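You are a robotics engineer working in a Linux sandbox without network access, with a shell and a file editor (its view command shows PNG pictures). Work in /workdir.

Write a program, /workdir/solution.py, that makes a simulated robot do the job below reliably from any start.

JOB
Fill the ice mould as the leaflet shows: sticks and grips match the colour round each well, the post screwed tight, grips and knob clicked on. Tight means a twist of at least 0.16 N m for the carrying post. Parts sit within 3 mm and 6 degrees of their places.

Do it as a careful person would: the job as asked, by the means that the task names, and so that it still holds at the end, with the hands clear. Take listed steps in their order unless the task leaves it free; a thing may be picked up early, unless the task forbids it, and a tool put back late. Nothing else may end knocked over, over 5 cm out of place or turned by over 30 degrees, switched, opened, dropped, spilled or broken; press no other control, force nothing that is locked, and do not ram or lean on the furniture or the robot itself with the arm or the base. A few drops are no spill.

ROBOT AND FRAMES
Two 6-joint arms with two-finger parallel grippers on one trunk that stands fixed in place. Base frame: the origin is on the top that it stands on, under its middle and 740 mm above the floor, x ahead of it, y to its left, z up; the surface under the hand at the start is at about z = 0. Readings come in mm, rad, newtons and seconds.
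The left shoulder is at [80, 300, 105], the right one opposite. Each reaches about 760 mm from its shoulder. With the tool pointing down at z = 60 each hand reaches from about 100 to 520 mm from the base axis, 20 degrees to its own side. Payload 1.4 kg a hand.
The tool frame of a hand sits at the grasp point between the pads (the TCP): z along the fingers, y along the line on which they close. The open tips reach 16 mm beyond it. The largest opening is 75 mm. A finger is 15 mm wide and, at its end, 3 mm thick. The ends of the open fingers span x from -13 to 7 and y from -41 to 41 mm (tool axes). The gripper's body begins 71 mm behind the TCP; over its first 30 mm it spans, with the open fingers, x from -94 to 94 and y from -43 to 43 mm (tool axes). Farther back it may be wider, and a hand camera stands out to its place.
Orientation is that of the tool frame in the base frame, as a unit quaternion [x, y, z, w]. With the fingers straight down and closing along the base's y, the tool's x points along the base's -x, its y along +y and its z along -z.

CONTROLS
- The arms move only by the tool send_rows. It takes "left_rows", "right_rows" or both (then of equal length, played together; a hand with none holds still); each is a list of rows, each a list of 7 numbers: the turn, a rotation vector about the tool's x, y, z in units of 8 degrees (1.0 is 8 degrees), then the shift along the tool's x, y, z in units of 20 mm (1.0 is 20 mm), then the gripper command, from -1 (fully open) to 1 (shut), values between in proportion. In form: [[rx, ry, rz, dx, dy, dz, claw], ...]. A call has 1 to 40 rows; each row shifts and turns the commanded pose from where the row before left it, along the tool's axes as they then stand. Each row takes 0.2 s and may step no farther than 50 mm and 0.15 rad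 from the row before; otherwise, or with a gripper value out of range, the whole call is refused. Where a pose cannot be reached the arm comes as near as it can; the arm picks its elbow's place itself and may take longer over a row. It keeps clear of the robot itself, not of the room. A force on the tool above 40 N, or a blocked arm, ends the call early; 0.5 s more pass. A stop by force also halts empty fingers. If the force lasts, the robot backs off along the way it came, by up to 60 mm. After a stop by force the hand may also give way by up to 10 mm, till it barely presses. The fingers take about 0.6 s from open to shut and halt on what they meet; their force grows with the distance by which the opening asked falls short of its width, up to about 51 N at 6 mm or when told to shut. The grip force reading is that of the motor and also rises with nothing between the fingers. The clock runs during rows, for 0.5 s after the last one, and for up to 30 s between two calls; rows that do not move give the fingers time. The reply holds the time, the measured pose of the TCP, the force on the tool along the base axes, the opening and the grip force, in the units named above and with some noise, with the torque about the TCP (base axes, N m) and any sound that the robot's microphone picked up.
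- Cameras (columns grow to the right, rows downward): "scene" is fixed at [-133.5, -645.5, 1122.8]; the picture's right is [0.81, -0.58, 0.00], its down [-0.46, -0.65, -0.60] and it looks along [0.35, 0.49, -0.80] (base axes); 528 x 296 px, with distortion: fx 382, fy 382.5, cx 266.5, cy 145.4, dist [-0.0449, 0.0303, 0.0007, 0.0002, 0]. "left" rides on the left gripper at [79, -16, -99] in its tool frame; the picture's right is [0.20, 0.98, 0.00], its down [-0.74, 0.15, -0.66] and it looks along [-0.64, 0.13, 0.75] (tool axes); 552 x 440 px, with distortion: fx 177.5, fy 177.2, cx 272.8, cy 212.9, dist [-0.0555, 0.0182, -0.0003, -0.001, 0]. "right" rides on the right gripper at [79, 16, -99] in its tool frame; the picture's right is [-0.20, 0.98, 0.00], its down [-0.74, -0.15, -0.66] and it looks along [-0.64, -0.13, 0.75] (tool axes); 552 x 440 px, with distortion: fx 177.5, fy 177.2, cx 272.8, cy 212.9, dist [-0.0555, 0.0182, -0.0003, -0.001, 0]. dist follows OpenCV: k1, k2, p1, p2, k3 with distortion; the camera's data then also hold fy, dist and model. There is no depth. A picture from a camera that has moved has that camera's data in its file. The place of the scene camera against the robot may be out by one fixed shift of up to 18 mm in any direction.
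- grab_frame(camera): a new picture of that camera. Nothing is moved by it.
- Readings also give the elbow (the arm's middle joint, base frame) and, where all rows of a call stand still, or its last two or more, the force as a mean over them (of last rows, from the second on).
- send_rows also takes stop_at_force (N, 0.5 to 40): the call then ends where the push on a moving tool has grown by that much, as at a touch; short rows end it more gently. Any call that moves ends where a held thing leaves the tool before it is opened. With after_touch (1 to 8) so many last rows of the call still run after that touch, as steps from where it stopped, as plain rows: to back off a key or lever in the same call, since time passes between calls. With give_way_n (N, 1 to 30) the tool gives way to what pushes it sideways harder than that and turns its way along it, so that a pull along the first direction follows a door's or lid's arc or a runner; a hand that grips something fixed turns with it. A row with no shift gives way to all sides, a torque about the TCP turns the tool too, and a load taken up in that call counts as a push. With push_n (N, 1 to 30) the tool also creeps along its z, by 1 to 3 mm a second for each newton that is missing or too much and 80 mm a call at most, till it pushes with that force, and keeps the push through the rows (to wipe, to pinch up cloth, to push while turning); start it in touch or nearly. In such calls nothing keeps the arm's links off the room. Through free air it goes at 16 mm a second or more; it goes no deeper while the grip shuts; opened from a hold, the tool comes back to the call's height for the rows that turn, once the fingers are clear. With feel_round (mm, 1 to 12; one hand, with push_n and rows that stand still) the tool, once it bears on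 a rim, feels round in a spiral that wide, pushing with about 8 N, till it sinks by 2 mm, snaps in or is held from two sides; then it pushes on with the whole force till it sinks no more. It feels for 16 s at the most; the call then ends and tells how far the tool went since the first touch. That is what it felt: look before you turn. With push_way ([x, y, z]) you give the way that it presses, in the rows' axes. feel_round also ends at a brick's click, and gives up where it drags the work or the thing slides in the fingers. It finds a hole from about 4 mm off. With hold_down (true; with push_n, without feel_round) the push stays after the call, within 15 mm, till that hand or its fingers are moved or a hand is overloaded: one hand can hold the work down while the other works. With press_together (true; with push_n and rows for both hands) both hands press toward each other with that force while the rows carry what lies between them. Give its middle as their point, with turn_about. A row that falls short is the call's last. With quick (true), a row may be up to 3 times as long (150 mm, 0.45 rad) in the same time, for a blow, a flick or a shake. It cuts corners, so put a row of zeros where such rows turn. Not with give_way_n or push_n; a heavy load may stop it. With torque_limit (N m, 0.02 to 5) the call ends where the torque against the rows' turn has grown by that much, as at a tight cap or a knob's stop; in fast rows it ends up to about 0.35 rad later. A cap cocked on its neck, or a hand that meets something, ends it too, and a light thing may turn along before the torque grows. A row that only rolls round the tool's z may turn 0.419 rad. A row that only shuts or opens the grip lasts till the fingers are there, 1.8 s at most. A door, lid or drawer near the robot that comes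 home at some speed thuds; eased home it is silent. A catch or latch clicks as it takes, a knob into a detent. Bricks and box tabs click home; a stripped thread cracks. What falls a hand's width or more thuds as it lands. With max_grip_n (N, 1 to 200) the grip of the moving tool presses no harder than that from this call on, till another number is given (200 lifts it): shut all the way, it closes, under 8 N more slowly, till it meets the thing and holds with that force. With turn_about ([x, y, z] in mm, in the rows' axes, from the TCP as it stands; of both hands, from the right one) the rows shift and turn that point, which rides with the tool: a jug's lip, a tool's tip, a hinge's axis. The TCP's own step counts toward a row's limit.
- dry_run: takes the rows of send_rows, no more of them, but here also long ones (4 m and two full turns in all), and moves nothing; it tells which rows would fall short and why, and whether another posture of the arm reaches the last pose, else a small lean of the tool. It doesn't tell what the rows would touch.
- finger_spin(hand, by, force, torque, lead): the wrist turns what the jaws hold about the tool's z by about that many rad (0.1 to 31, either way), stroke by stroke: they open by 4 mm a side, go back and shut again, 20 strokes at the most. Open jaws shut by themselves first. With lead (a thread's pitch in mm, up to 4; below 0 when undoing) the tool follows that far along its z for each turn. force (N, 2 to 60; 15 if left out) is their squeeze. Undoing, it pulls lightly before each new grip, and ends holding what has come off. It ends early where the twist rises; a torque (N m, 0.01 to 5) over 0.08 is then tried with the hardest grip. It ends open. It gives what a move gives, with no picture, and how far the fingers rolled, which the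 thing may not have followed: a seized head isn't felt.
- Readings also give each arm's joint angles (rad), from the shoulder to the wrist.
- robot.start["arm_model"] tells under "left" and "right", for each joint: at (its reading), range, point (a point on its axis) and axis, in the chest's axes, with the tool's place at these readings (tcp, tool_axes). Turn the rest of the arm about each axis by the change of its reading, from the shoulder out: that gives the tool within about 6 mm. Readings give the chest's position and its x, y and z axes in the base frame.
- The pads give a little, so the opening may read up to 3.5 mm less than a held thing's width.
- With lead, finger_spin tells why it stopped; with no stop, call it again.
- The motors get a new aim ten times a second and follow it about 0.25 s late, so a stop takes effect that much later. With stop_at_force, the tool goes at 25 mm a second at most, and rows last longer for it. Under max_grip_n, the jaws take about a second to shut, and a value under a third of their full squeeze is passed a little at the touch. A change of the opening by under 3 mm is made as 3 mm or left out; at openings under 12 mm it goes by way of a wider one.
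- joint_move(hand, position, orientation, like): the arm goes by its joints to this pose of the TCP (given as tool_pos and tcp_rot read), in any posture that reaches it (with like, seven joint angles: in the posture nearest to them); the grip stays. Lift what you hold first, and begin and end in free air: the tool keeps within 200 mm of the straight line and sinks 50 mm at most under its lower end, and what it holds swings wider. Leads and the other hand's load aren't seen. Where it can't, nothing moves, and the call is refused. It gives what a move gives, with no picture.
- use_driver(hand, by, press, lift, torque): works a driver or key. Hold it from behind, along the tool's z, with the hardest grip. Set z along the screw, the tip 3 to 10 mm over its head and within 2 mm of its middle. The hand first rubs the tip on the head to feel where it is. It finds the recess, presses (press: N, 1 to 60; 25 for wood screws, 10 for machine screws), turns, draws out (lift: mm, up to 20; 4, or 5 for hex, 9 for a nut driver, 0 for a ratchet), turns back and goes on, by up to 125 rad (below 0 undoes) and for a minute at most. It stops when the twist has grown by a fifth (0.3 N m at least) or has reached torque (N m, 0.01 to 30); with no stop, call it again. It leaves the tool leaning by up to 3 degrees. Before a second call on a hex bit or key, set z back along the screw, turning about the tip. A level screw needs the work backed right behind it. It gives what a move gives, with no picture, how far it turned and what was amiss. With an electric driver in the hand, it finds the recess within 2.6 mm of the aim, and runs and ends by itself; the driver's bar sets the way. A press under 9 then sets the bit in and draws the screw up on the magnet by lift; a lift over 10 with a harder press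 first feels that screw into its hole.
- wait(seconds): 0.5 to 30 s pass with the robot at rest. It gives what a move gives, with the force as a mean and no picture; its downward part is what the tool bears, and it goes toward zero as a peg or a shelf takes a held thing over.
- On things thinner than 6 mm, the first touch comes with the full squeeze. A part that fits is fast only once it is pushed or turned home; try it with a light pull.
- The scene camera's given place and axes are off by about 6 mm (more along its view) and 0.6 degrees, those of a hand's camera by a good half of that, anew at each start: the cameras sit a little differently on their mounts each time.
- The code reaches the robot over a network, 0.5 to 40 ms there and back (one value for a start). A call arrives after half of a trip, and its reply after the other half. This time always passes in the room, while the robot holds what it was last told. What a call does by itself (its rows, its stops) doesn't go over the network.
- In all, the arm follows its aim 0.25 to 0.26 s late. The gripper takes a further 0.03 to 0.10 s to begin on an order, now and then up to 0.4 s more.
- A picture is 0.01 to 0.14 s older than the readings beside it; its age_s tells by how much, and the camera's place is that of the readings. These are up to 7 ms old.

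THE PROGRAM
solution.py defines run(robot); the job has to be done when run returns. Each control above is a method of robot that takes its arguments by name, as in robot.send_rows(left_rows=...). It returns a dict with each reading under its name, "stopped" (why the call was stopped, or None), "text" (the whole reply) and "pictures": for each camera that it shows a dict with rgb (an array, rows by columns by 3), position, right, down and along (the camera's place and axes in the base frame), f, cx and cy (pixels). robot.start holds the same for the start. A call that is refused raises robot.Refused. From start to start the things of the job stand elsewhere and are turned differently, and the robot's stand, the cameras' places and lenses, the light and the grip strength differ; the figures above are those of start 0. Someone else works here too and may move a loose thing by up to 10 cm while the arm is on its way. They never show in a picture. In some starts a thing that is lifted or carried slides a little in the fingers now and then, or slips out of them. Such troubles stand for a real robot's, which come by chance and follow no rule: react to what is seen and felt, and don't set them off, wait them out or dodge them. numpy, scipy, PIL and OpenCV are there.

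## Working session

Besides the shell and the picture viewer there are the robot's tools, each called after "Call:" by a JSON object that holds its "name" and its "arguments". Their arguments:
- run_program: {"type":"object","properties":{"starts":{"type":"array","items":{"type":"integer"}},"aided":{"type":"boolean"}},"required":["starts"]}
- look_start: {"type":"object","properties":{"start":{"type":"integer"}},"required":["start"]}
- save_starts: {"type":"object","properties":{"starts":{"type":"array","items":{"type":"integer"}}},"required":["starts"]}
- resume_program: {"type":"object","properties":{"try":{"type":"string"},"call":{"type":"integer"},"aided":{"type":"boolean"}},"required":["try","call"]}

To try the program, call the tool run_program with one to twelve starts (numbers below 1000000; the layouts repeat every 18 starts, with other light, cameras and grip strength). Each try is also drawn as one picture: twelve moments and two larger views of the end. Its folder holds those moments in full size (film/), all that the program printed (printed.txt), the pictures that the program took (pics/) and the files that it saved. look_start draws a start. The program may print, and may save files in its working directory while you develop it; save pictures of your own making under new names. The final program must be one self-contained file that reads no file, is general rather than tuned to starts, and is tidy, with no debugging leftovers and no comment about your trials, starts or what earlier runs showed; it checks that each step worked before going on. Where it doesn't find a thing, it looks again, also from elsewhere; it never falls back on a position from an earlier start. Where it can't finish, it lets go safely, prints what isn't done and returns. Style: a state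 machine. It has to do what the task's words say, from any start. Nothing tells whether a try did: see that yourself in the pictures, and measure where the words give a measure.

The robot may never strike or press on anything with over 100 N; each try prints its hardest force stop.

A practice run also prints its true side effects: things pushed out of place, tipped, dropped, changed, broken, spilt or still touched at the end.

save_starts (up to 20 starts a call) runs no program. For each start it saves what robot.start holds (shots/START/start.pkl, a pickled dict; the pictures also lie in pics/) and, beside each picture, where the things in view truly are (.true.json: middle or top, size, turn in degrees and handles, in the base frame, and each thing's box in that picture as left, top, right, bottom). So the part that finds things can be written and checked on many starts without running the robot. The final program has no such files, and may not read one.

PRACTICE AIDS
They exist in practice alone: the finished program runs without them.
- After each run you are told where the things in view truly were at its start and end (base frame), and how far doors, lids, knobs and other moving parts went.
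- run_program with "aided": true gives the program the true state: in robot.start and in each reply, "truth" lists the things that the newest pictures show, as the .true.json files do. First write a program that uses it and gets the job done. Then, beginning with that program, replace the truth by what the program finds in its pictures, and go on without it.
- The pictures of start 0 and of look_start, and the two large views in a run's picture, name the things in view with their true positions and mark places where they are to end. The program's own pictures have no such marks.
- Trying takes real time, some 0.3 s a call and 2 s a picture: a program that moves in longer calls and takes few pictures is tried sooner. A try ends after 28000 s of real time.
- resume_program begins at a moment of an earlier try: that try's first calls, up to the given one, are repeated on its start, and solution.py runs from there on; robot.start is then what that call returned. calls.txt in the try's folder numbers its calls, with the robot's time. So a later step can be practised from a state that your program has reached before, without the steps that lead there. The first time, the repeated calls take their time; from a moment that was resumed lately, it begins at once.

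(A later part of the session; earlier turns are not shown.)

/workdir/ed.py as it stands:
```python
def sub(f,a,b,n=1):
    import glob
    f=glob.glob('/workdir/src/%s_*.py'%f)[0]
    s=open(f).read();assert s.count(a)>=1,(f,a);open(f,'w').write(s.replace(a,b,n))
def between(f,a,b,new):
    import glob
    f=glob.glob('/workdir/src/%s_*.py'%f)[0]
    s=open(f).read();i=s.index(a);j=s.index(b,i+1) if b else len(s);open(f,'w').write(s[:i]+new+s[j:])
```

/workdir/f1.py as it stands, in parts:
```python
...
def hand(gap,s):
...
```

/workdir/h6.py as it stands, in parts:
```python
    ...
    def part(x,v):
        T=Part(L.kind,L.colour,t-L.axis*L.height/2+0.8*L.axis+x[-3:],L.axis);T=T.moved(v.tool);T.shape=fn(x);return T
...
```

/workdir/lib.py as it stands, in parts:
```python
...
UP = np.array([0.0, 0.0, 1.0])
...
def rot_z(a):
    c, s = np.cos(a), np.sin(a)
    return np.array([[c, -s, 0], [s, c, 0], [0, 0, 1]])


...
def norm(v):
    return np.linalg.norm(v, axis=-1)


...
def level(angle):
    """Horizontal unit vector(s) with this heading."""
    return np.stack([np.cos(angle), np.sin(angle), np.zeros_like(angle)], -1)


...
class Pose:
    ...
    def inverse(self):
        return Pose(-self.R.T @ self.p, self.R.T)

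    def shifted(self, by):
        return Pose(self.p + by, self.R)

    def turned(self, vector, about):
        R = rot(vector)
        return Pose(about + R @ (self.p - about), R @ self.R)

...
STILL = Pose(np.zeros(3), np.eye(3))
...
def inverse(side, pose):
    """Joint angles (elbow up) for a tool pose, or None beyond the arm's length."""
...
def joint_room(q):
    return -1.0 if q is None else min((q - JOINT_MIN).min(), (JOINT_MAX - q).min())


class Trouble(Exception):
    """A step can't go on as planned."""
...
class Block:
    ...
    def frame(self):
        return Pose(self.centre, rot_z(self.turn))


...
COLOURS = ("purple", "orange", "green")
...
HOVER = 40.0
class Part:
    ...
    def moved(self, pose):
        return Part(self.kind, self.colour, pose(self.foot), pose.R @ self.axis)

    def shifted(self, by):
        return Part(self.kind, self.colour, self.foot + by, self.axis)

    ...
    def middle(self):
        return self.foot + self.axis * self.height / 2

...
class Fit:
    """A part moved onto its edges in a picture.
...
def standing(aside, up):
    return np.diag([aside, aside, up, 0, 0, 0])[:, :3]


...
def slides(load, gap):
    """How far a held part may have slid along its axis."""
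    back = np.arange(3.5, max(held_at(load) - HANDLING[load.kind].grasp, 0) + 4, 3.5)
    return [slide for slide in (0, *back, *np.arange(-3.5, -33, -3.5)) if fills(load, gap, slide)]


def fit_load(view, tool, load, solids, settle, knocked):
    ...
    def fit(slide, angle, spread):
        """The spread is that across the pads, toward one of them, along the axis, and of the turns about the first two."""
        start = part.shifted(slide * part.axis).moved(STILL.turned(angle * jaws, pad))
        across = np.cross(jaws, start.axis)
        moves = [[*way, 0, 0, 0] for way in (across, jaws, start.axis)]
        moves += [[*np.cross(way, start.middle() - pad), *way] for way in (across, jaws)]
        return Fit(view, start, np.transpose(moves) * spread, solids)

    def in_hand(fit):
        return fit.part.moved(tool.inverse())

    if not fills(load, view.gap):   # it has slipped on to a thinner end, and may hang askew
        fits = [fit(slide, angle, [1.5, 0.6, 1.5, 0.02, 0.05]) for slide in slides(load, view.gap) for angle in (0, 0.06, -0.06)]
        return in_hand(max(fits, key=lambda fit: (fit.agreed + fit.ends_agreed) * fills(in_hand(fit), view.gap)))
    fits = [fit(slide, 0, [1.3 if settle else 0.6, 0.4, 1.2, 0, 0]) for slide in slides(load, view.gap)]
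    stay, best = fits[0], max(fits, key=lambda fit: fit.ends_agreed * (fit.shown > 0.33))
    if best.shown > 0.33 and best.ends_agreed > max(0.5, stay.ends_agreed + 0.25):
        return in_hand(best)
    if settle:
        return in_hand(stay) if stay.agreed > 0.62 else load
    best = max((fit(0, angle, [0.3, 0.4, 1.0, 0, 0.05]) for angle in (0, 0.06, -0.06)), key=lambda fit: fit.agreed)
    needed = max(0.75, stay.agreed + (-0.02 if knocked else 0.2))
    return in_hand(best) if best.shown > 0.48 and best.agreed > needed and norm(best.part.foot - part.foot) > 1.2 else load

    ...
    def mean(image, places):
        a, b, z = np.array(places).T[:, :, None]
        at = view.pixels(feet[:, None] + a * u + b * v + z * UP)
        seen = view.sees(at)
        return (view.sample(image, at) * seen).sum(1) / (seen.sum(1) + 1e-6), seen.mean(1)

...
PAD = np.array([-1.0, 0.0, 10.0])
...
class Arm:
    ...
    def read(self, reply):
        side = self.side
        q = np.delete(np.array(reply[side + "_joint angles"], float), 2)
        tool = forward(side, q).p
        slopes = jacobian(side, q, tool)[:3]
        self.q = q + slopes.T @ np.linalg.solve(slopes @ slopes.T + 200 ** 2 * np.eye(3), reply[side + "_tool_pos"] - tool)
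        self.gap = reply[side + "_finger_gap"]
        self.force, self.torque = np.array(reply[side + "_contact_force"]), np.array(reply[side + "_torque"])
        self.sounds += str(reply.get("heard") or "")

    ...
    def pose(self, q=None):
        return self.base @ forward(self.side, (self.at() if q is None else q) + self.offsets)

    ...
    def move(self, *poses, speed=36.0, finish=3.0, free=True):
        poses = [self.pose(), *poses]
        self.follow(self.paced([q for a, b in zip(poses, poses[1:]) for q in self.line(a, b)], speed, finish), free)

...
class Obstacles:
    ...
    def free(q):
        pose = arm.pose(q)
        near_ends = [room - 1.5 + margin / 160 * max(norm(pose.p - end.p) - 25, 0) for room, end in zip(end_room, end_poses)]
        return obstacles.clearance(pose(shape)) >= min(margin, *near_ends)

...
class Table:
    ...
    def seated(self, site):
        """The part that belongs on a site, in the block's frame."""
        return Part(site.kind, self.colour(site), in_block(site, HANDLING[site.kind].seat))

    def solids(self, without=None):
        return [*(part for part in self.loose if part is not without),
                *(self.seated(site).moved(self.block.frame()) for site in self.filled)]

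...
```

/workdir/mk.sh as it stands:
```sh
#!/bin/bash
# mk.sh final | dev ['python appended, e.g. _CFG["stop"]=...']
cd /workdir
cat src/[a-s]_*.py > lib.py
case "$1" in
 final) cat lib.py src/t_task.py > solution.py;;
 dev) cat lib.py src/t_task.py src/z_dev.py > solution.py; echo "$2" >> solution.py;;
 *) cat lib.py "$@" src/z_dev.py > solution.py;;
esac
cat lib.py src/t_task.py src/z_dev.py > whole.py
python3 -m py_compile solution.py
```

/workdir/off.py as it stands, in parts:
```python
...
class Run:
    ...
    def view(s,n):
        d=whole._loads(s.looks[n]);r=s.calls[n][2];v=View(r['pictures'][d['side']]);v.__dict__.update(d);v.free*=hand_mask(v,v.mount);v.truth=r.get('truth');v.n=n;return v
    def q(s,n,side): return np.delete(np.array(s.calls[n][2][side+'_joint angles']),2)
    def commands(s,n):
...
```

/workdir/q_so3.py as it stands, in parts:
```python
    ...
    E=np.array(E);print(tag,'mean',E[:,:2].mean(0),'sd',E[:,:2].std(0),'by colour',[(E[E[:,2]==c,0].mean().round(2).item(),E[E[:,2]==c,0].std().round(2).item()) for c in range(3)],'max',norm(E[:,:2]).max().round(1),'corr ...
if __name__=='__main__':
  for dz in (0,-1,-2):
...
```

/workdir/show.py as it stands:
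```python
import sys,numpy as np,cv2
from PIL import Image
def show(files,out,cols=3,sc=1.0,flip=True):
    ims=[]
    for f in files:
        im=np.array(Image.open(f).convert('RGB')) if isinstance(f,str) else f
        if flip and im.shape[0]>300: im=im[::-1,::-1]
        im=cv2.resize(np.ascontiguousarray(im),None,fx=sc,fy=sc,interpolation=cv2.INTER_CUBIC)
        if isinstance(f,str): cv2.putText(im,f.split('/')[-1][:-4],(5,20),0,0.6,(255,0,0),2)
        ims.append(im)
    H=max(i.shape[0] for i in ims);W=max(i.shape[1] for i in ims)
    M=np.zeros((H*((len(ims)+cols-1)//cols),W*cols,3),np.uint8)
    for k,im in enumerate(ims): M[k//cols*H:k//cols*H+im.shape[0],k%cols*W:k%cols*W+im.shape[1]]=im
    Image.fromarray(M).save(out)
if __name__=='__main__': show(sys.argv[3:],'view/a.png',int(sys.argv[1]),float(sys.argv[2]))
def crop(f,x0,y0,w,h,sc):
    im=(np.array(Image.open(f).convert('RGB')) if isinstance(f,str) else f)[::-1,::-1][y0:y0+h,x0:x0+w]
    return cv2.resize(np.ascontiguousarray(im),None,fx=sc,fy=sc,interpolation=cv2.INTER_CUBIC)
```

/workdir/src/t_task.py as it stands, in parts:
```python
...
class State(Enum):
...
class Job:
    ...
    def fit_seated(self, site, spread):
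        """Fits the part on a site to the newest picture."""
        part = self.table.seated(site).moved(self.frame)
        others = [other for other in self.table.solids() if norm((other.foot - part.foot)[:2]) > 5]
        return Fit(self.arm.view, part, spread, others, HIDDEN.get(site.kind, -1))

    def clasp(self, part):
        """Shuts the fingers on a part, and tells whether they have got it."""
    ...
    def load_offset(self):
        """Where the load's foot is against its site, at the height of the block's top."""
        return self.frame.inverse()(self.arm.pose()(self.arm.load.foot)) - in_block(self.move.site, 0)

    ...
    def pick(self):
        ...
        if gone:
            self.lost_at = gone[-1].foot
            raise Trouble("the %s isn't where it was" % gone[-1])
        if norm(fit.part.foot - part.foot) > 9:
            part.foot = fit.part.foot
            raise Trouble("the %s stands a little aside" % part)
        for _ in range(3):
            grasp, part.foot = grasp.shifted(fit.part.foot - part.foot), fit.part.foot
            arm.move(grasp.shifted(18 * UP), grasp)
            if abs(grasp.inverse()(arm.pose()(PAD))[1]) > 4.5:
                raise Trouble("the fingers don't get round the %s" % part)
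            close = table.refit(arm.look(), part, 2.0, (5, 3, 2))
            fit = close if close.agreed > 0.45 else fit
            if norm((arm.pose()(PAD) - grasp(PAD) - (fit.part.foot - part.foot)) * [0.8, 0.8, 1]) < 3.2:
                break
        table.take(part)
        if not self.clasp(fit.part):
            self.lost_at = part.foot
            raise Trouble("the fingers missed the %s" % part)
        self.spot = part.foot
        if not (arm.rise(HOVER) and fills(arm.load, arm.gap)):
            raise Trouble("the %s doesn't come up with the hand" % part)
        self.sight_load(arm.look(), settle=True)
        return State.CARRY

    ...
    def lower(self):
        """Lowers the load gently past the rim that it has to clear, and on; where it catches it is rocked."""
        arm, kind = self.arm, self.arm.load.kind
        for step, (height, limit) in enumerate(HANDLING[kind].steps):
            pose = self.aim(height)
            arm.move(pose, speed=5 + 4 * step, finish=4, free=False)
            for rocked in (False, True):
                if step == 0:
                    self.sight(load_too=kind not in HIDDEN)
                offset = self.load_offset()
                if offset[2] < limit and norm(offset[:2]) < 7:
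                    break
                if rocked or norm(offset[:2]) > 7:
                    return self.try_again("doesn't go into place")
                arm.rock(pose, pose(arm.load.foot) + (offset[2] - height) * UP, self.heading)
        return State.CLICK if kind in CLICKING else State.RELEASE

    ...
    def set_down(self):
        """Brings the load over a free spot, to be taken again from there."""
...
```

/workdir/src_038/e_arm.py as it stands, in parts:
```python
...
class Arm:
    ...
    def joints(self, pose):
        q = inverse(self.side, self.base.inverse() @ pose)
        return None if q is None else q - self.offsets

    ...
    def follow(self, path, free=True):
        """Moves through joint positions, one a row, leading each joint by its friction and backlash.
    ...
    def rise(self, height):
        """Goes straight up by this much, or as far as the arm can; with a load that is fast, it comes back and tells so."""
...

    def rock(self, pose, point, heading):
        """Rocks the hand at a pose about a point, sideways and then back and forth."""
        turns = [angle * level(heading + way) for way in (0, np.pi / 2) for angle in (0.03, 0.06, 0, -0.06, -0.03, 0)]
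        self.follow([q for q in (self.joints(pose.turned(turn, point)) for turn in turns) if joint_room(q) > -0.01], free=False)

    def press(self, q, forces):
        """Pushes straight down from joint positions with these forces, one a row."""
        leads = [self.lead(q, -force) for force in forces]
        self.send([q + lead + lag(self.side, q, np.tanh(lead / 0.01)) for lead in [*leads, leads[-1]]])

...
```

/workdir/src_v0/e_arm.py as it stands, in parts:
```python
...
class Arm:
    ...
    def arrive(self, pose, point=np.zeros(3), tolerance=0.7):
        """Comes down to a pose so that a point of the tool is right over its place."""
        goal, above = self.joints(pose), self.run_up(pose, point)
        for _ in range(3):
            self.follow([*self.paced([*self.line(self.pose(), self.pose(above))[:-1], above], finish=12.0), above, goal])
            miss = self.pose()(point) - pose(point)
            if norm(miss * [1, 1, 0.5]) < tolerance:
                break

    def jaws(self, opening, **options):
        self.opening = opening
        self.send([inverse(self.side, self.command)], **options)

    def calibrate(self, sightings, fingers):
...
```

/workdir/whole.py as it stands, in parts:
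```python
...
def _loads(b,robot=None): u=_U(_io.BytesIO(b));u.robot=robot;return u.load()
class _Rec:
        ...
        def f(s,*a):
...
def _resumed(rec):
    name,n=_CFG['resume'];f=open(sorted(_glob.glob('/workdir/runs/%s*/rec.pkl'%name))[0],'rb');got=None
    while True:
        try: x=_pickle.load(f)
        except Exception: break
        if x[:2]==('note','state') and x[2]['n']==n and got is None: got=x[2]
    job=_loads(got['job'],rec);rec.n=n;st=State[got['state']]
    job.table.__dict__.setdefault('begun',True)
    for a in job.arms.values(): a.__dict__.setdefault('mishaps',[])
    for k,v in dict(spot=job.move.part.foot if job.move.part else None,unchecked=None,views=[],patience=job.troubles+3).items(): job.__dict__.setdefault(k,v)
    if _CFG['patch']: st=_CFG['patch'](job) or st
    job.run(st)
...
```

```bash
cd /workdir && export OMP_NUM_THREADS=1 && cat > q_cen.py <<'E'
from off import *
import os
rows=[];E=[]
for d in sorted(sum((glob.glob('runs/%s*'%p) for p in sys.argv[1:]),[])):
    R=Run(os.path.basename(d));st=R.states
    for i,s in enumerate(st[:-1]):
        if s['state']!='CENTRE': continue
        j=whole._loads(s['job']);n=max(k for k in R.looks if k<=s['n']);j.arm.view=R.view(n);f=j.fit_seated(j.move.site,standing(2,.05))
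        o=rot_z(-j.heading)@(f.part.foot-j.table.seated(j.move.site).moved(j.frame).foot)
        prev=[x for x in st[:i] if x['state']=='RELEASE'][-1];jp=whole._loads(prev['job']);lo=rot_z(-jp.heading)@jp.frame.R@jp.load_offset()
        fresh=st[i-2]['state']=='RELEASE'
        rows.append([j.resets,fresh,*o[:2],*lo[:2],f.agreed,['CHOOSE','ALIGN','CHECK','RECOVER','RELEASE'].index(st[i+1]['state']),COLOURS.index(f.part.colour)])
        if st[i+1]['state']=='CHECK':
            j2=whole._loads(st[i+1]['job']);m=st[i+1]['n']-1;a=j2.arm
            q=np.delete(np.array(R.calls[m][2][a.side+'_joint angles']),2);print(d[9:],m,'pad-stick',rot_z(-j2.heading)@(a.pose(q)(PAD)-f.part.foot),R.calls[m][2][a.side+'_contact_force'])
x=np.array(rows);print(len(x),Counter(x[:,7]))
for l,m in(('first',(x[:,0]==0)&(x[:,1]==1)),('again',(x[:,0]>0)&(x[:,1]==1))):
    print(l,m.sum(),'seen',x[m,2:4].mean(0),x[m,2:4].std(0),'arm',x[m,4:6].mean(0),x[m,4:6].std(0),'seen-arm',(x[m,2:4]-x[m,4:6]).mean(0),(x[m,2:4]-x[m,4:6]).std(0))
    for c in range(3): k=m&(x[:,8]==c);print('   ',COLOURS[c],k.sum(),(x[k,2:4]-x[k,4:6]).mean(0),(x[k,2:4]-x[k,4:6]).std(0))
print('agreed',np.percentile(x[:,6],[0,5,50]))
E
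python q_cen.py 038 | sed 's/np.float64//g'
```

```text
start54 487 pad-stick [ 1.11 -4.47 57.29] [0.7, 0.7, 2.9]
start59 410 pad-stick [-0.29 -2.04 60.85] [8.1, -4.7, 2.4]
start59 416 pad-stick [ 1.29 -3.13 61.87] [8.1, -4.9, 2.1]
start62 366 pad-stick [ 0.16  3.08 61.53] [10.1, -10.3, 2.2]
113 Counter({(0.0): 72, (1.0): 37, (2.0): 4})
first 72 seen [-0.09 -0.44] [1.54 0.77] arm [ 0.06 -0.12] [0.7  0.72] seen-arm [-0.15 -0.31] [1.43 0.46]
    purple 24 [-0.08 -0.5 ] [1.25 0.35]
    orange 24 [-0.83 -0.23] [1.48 0.51]
    green 24 [ 0.47 -0.21] [1.22 0.44]
again 37 seen [ 0.25 -0.06] [0.91 0.85] arm [-0.07 -0.12] [0.83 0.58] seen-arm [0.33 0.06] [0.43 0.91]
    purple 10 [0.13 0.43] [0.33 1.22]
    orange 13 [0.35 0.07] [0.49 0.67]
    green 14 [ 0.44 -0.21] [0.38 0.73]
agreed [0.59 0.73 0.86]
```

```bash
cd /workdir && export OMP_NUM_THREADS=1 && cat > q_hand.py <<'E'
from off import *
import os
S=[]
for d in sorted(sum((glob.glob('runs/%s*'%p) for p in sys.argv[1:]),[])):
    R=Run(os.path.basename(d));st=R.states
    for i,s in enumerate(st[:-1]):
        if s['state']!='CENTRE': continue
        j=whole._loads(s['job'])
        if j.resets or [x['state'] for x in st[i-6:i]]!=['PICK','CARRY','ALIGN','LOWER','RELEASE','CHECK']: continue
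        n=max(k for k in R.looks if k<=s['n']);j.arm.view=R.view(n);f=j.fit_seated(j.move.site,standing(2,.05))
        seen=j.frame.inverse()(f.part.foot)
        jp=whole._loads(st[i-2]['job']);tool=jp.frame.inverse()@jp.arm.pose();load=jp.arm.load
        foot=tool.inverse()(np.r_[seen[:2],tool(load.foot)[2]])   # where the foot truly was in the hand
        ns=[k for k in R.looks if st[i-6]['n']<k<=st[i-3]['n']];k=ns.index(st[i-5]['n']);vs=[R.view(k) for k in ns]
        for v in vs: v.truth=None;v.rgb=v.rgb.astype(np.uint8);v.free=v.free.astype(np.uint8)
        jc=whole._loads(st[i-5]['job']);j0=whole._loads(st[i-6]['job'])
        S.append(dict(foot=foot,final=load,pre=vs[k].load,post=jc.arm.load,vs=vs,k=k,solids=jc.table.solids(),solids2=jp.table.solids(),part=j0.move.part,run=d[9:],n=ns[k]))
pickle.dump(S,open('/tmp/hand.pkl','wb'));print(len(S))
def err(s,l): ac=np.cross([0,1,0],l.axis);d=s['foot']-l.foot;return [d@ac,d[1]]
C=np.array([COLOURS.index(s['final'].colour) for s in S])
for t in('pre','post','final'):
    E=np.array([err(s,s[t]) for s in S]);print(t,E.mean(0),E.std(0),[(E[C==c,0].mean().round(2).item(),E[C==c,0].std().round(2).item()) for c in range(3)],np.sort(E[:,0]).round(1)[[0,1,2,3,-4,-3,-2,-1]])
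E
python q_hand.py 038
```

```text
72
pre [-1.72 -0.17] [1.25 0.51] [(-2.17, 1.03), (-2.18, 1.18), (-0.82, 1.01)] [-4.5 -4.1 -4.  -3.9  0.5  0.5  0.5  0.9]
post [-0.19 -0.32] [1.43 0.46] [(-0.13, 1.29), (-0.91, 1.41), (0.46, 1.23)] [-4.  -3.2 -3.  -3.   1.8  2.   2.1  2.3]
final [-0.15 -0.31] [1.43 0.46] [(-0.08, 1.25), (-0.84, 1.48), (0.46, 1.23)] [-4.  -3.2 -3.  -3.   1.8  2.   2.1  2.3]
```

```bash
cd /workdir && export OMP_NUM_THREADS=1 && cat > q_hand2.py <<'E'
from off import *
S=pickle.load(open('/tmp/hand.pkl','rb'))
for s in S:
    for v in s['vs']: v.rgb=v.rgb.astype(np.float32);v.free=v.free.astype(np.float32)
C=np.array([COLOURS.index(s['final'].colour) for s in S]);RN=np.array([s['run'] for s in S])
def err(s,l): ac=np.cross([0,1,0],l.axis);d=s['foot']-l.foot;return [d@ac,d[1],(s['pre'].foot-l.foot)@l.axis]
def ev(t,f):
    E=np.array([err(s,f(s)) for s in S]);e=E[:,0]-np.array([E[C==c,0].mean() for c in range(3)])[C];w=e-np.array([e[RN==r].mean() for r in RN])
    print('%-22s'%t,E.mean(0),E.std(0),[E[C==c,0].mean().round(2).item() for c in range(3)],'within colour %.2f, and run %.2f'%(e.std(),w.std()*1.1));return E
def before(s,k,up,z=None):
    v=s['vs'][k if k==0 else s['k']-1];close=s['vs'][s['k']-1]
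    old=Fit(close,Fit(s['vs'][0],s['part'],standing(4,1),s['solids'],12,(7,5,3,2)).part,standing(2,1),s['solids'],12).part
    p=Part(old.kind,old.colour,[*old.foot[:2],4 if z is None else z]);f=Fit(v,p,standing(3,up),s['solids'],12).part
    R=s['vs'][s['k']].tool.R
    return s['pre'].shifted(R.T@(f.foot-old.foot))
if __name__=='__main__':
  a=ev('pre',lambda s:s['pre']);b=ev('post',lambda s:s['post']);print(np.corrcoef(a[:,0],b[:,0])[0,1],np.corrcoef(b[:,0],b[:,2])[0,1])
  for k in(0,1):
    for up in(.05,1): ev('view %d up %g'%(k,up),lambda s:before(s,k,up))
  def settle(s,sp,k=0):
    v=s['vs'][s['k']+k];tool=v.tool;part=s['pre'].moved(tool);jaws=tool.R[:,1];pad=tool(PAD);across=np.cross(jaws,part.axis)
    moves=[[*w,0,0,0] for w in(across,jaws,part.axis)]+[[*np.cross(w,part.middle()-pad),*w] for w in(across,jaws)]
    return Fit(v,part,np.transpose(moves)*sp,s['solids2' if k else 'solids']).part.moved(tool.inverse())
  for sp in([1.3,.4,1.2,0,0],[1.3,.4,.3,0,0],[1.3,.4,1.2,0,.03],[.5,.4,.5,0,.03],[3,.4,3,0,0]):
    for k in(0,2): ev(str(sp)+str(k),lambda s:settle(s,sp,k))
E
python q_hand2.py
```

```text
pre                    [-1.72 -0.17  0.  ] [1.25 0.51 0.  ] [-2.17, -2.18, -0.82] within colour 1.08, and run 0.87
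post                   [-0.19 -0.32 -0.26] [1.43 0.46 0.8 ] [-0.13, -0.91, 0.46] within colour 1.31, and run 1.07
0.7764996487253821 -0.2702808505231969
view 0 up 0.05         [-2.45 -0.19  1.05] [1.32 0.7  0.75] [-2.31, -2.97, -2.08] within colour 1.27, and run 1.14
view 0 up 1            [-2.07 -0.15  0.79] [0.97 0.68 0.64] [-2.04, -2.6, -1.59] within colour 0.88, and run 0.74
view 1 up 0.05         [-3.74 -0.41  1.05] [2.4  0.52 0.75] [-3.41, -3.83, -3.97] within colour 2.39, and run 1.97
view 1 up 1            [-2.12 -0.22  0.22] [1.28 0.49 0.32] [-2.3, -2.61, -1.44] within colour 1.18, and run 0.88
[1.3, 0.4, 1.2, 0, 0]0 [-0.28 -0.33 -0.17] [1.37 0.47 0.73] [-0.23, -0.99, 0.36] within colour 1.25, and run 1.05
[1.3, 0.4, 1.2, 0, 0]2 [-0.13 -0.29 -0.49] [1.34 0.44 0.36] [-0.33, -0.73, 0.67] within colour 1.21, and run 1.00
[1.3, 0.4, 0.3, 0, 0]0 [-0.65 -0.36 -0.02] [1.47 0.46 0.13] [-0.37, -1.23, -0.34] within colour 1.41, and run 1.20
[1.3, 0.4, 0.3, 0, 0]2 [-0.82 -0.39 -0.08] [1.32 0.44 0.07] [-1.21, -1.05, -0.2] within colour 1.24, and run 1.00
[1.3, 0.4, 1.2, 0, 0.03]0 [ 0.45 -0.32  0.46] [1.14 0.47 0.56] [0.11, -0.14, 1.37] within colour 0.93, and run 0.81
[1.3, 0.4, 1.2, 0, 0.03]2 [ 0.46 -0.3   0.35] [0.96 0.46 0.39] [0.24, -0.19, 1.33] within colour 0.72, and run 0.65
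[0.5, 0.4, 0.5, 0, 0.03]0 [ 0.3  -0.33  0.44] [1.1  0.47 0.26] [0.04, -0.29, 1.16] within colour 0.91, and run 0.78
[0.5, 0.4, 0.5, 0, 0.03]2 [ 0.21 -0.32  0.44] [1.19 0.46 0.26] [0.03, -0.53, 1.12] within colour 0.97, and run 0.83
[3, 0.4, 3, 0, 0]0     [ 1.47 -0.13 -1.3 ] [1.33 0.48 1.  ] [1.22, 0.75, 2.45] within colour 1.12, and run 0.97
[3, 0.4, 3, 0, 0]2     [ 1.66 -0.08 -1.57] [0.99 0.45 0.72] [1.61, 0.92, 2.46] within colour 0.76, and run 0.71
```

```bash
cd /workdir && export OMP_NUM_THREADS=1 && cat > q_hand3.py <<'E'
from q_hand2 import *
def settle(s,sp,k=0,start=None,ang=0):
    v=s['vs'][s['k']+k];tool=v.tool;jaws=tool.R[:,1];pad=tool(PAD);part=(start or s['pre']).moved(tool).moved(STILL.turned(ang*jaws,pad));across=np.cross(jaws,part.axis)
    moves=[[*w,0,0,0] for w in(across,jaws,part.axis)]+[[*np.cross(w,part.middle()-pad),*w] for w in(across,jaws)]
    F=Fit(v,part,np.transpose(moves)*sp,s['solids2' if k else 'solids']);s['ag']=F.agreed;return F.part.moved(tool.inverse())
for sp in([.8,.4,.8,0,.03],[1.3,.4,1.2,0,.05],[.8,.4,1.2,0,.02],[1.3,.4,1.2,0,.02],[1.3,.4,.7,0,.03],[.6,.4,1.2,0,.03]):
    E=ev(str(sp),lambda s:settle(s,sp));print('    ',np.sort(E[:,0]).round(1)[[0,1,2,-3,-2,-1]],np.percentile([s['ag'] for s in S],[0,10,50]))
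sp=[1.3,.4,1.2,0,.03]
T=np.array([np.degrees(np.cross(s['pre'].axis,settle(s,sp).axis)[1]) for s in S]);print('tilt',T.mean(),T.std(),[T[C==c].mean().round(2) for c in range(3)])
E
python q_hand3.py
```

```text
[0.8, 0.4, 0.8, 0, 0.03] [ 0.34 -0.33  0.53] [1.13 0.47 0.41] [0.01, -0.22, 1.24] within colour 0.93, and run 0.80
     [-2.3 -1.9 -1.5  2.3  2.7  3.5] [0.53 0.75 0.86]
[1.3, 0.4, 1.2, 0, 0.05] [ 0.42 -0.33  0.59] [1.14 0.46 0.56] [0.08, -0.15, 1.34] within colour 0.93, and run 0.80
     [-2.5 -1.5 -1.4  2.4  2.7  3.4] [0.54 0.76 0.86]
[0.8, 0.4, 1.2, 0, 0.02] [ 0.19 -0.33  0.54] [1.17 0.47 0.55] [-0.19, -0.37, 1.13] within colour 0.96, and run 0.81
     [-2.6 -2.  -1.9  2.3  2.5  3.3] [0.6  0.75 0.85]
[1.3, 0.4, 1.2, 0, 0.02] [ 0.47 -0.3   0.28] [1.14 0.47 0.56] [0.14, -0.12, 1.39] within colour 0.93, and run 0.81
     [-2.4 -1.5 -1.4  2.5  2.7  3.5] [0.63 0.76 0.86]
[1.3, 0.4, 0.7, 0, 0.03] [ 0.57 -0.3   0.29] [1.09 0.46 0.34] [0.31, 0.0, 1.4] within colour 0.91, and run 0.78
     [-1.9 -1.6 -1.1  2.5  2.8  3.6] [0.53 0.76 0.86]
[0.6, 0.4, 1.2, 0, 0.03] [ 0.18 -0.35  0.76] [1.17 0.47 0.53] [-0.22, -0.37, 1.13] within colour 0.95, and run 0.82
     [-2.7 -2.  -1.9  2.2  2.6  3.4] [0.53 0.76 0.86]
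tilt 1.6434617333345463 0.5306901589897465 [np.float64(1.55), np.float64(1.63), np.float64(1.75)]
```

```bash
cd /workdir && export OMP_NUM_THREADS=1 && python - <<'E'
from ed import *
sub('c','''    fits = [fit(slide, 0, [1.3 if settle else 0.6, 0.4, 1.2, 0, 0]) for slide in slides(load, view.gap)]
''','''    spread = [1.2, 0.4, 1.2, 0, 0.025 * (load.kind == "stick")] if settle else [0.6, 0.4, 1.2, 0, 0]
    fits = [fit(slide, 0, spread) for slide in slides(load, view.gap)]
''')
between('e','''    def rock(self''','''    def press(self''','''    def rock(self, pose, point, heading):
        """Rocks the hand at a pose about a level line through a point."""
        path = [self.joints(pose.turned(angle * level(heading), point)) for angle in (0.03, 0.06, 0, -0.06, -0.03, 0)]
        self.follow([q for q in path if joint_room(q) > -0.01], free=False)

''')
sub('t','''            for rocked in (False, True):
''','''            for way in (np.pi / 2, 0.0, None):
''')
sub('t','''                if rocked or norm(offset[:2]) > 7:''','''                if way is None or norm(offset[:2]) > 7:''')
sub('t','''(offset[2] - height) * UP, self.heading)''','''(offset[2] - height) * UP, self.heading + way)''')
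sub('t','''        arm.move(grasp.shifted(18 * UP), grasp)
        if norm(arm.pose()(PAD) - grasp(PAD)) > 3.2:
            arm.rise(HOVER)
            return State.CHECK
        if not self.clasp(stick.moved(self.frame)):
            raise Trouble("the fingers missed the %s" % stick)
        table.filled.remove(site)
        self.unchecked = None
        return State.ALIGN if arm.rise(HOVER + 20) else State.RELEASE
''','''        for _ in range(3):
            arm.move(grasp.shifted(18 * UP), grasp)
            if norm(arm.pose()(PAD) - grasp(PAD)) < 2.8 and self.clasp(stick.moved(self.frame)):
                table.filled.remove(site)
                self.unchecked = None
                return State.ALIGN if arm.rise(HOVER + 20) else State.RELEASE
            if arm.opening == 0:
                break
        raise Trouble("the fingers missed the %s" % stick)
''')
E
grep -n "def rock" -A4 src/e_arm.py; cat cfg_drop.py
```

```text
213:    def rock(self, pose, point, heading):
214-        """Rocks the hand at a pose about a level line through a point."""
215-        path = [self.joints(pose.turned(angle * level(heading), point)) for angle in (0.03, 0.06, 0, -0.06, -0.03, 0)]
216-        self.follow([q for q in path if joint_room(q) > -0.01], free=False)
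217-
_dropped=set()
import zlib
def _stop(j,s):
    mode=zlib.crc32(str(j.robot.start['left_tool_pos']).encode())%2
    when=State.LOWER if mode else State.CARRY
    if s is when and j.arm.load.kind not in _dropped and (mode==0 or j.arm.load.kind!='post') and len(j.table.filled) in (0,3,9,15,19):
        _dropped.add(j.arm.load.kind);print('TEST: drop',when.name,j.arm.load);j.arm.jaws(HANDLING[j.arm.load.kind].opening);j.arm.jaws(0)
    return j.robot.t>1800 or j.troubles>14
_CFG["stop"]=_stop
```

```bash
cd /workdir && export OMP_NUM_THREADS=1 && python - <<'E'
from ed import *
between('t','''            if norm(arm.pose()(PAD) - grasp(PAD)) < 2.8 and''','''    def set_down(self):''','''            if norm(arm.pose()(PAD) - grasp(PAD)) < 2.8:
                break
        else:
            raise Trouble("the fingers don't get round the %s" % stick)
        if not self.clasp(stick.moved(self.frame)):
            raise Trouble("the fingers missed the %s" % stick)
        table.filled.remove(site)
        self.unchecked = None
        return State.ALIGN if arm.rise(HOVER + 20) else State.RELEASE

''')
E
./mk.sh dev '_CFG["stop"]=lambda j,s:j.robot.t>1600 or j.troubles>12'; python mock.py 2 | head -2
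```

```text
The mould is filled.
2 (0, 0) sim 689 cpu 7 calls 262 pics 163 dry 105 margins {} minvis [(102, 'stick', 4), (108, 'stick', 4)] 
```

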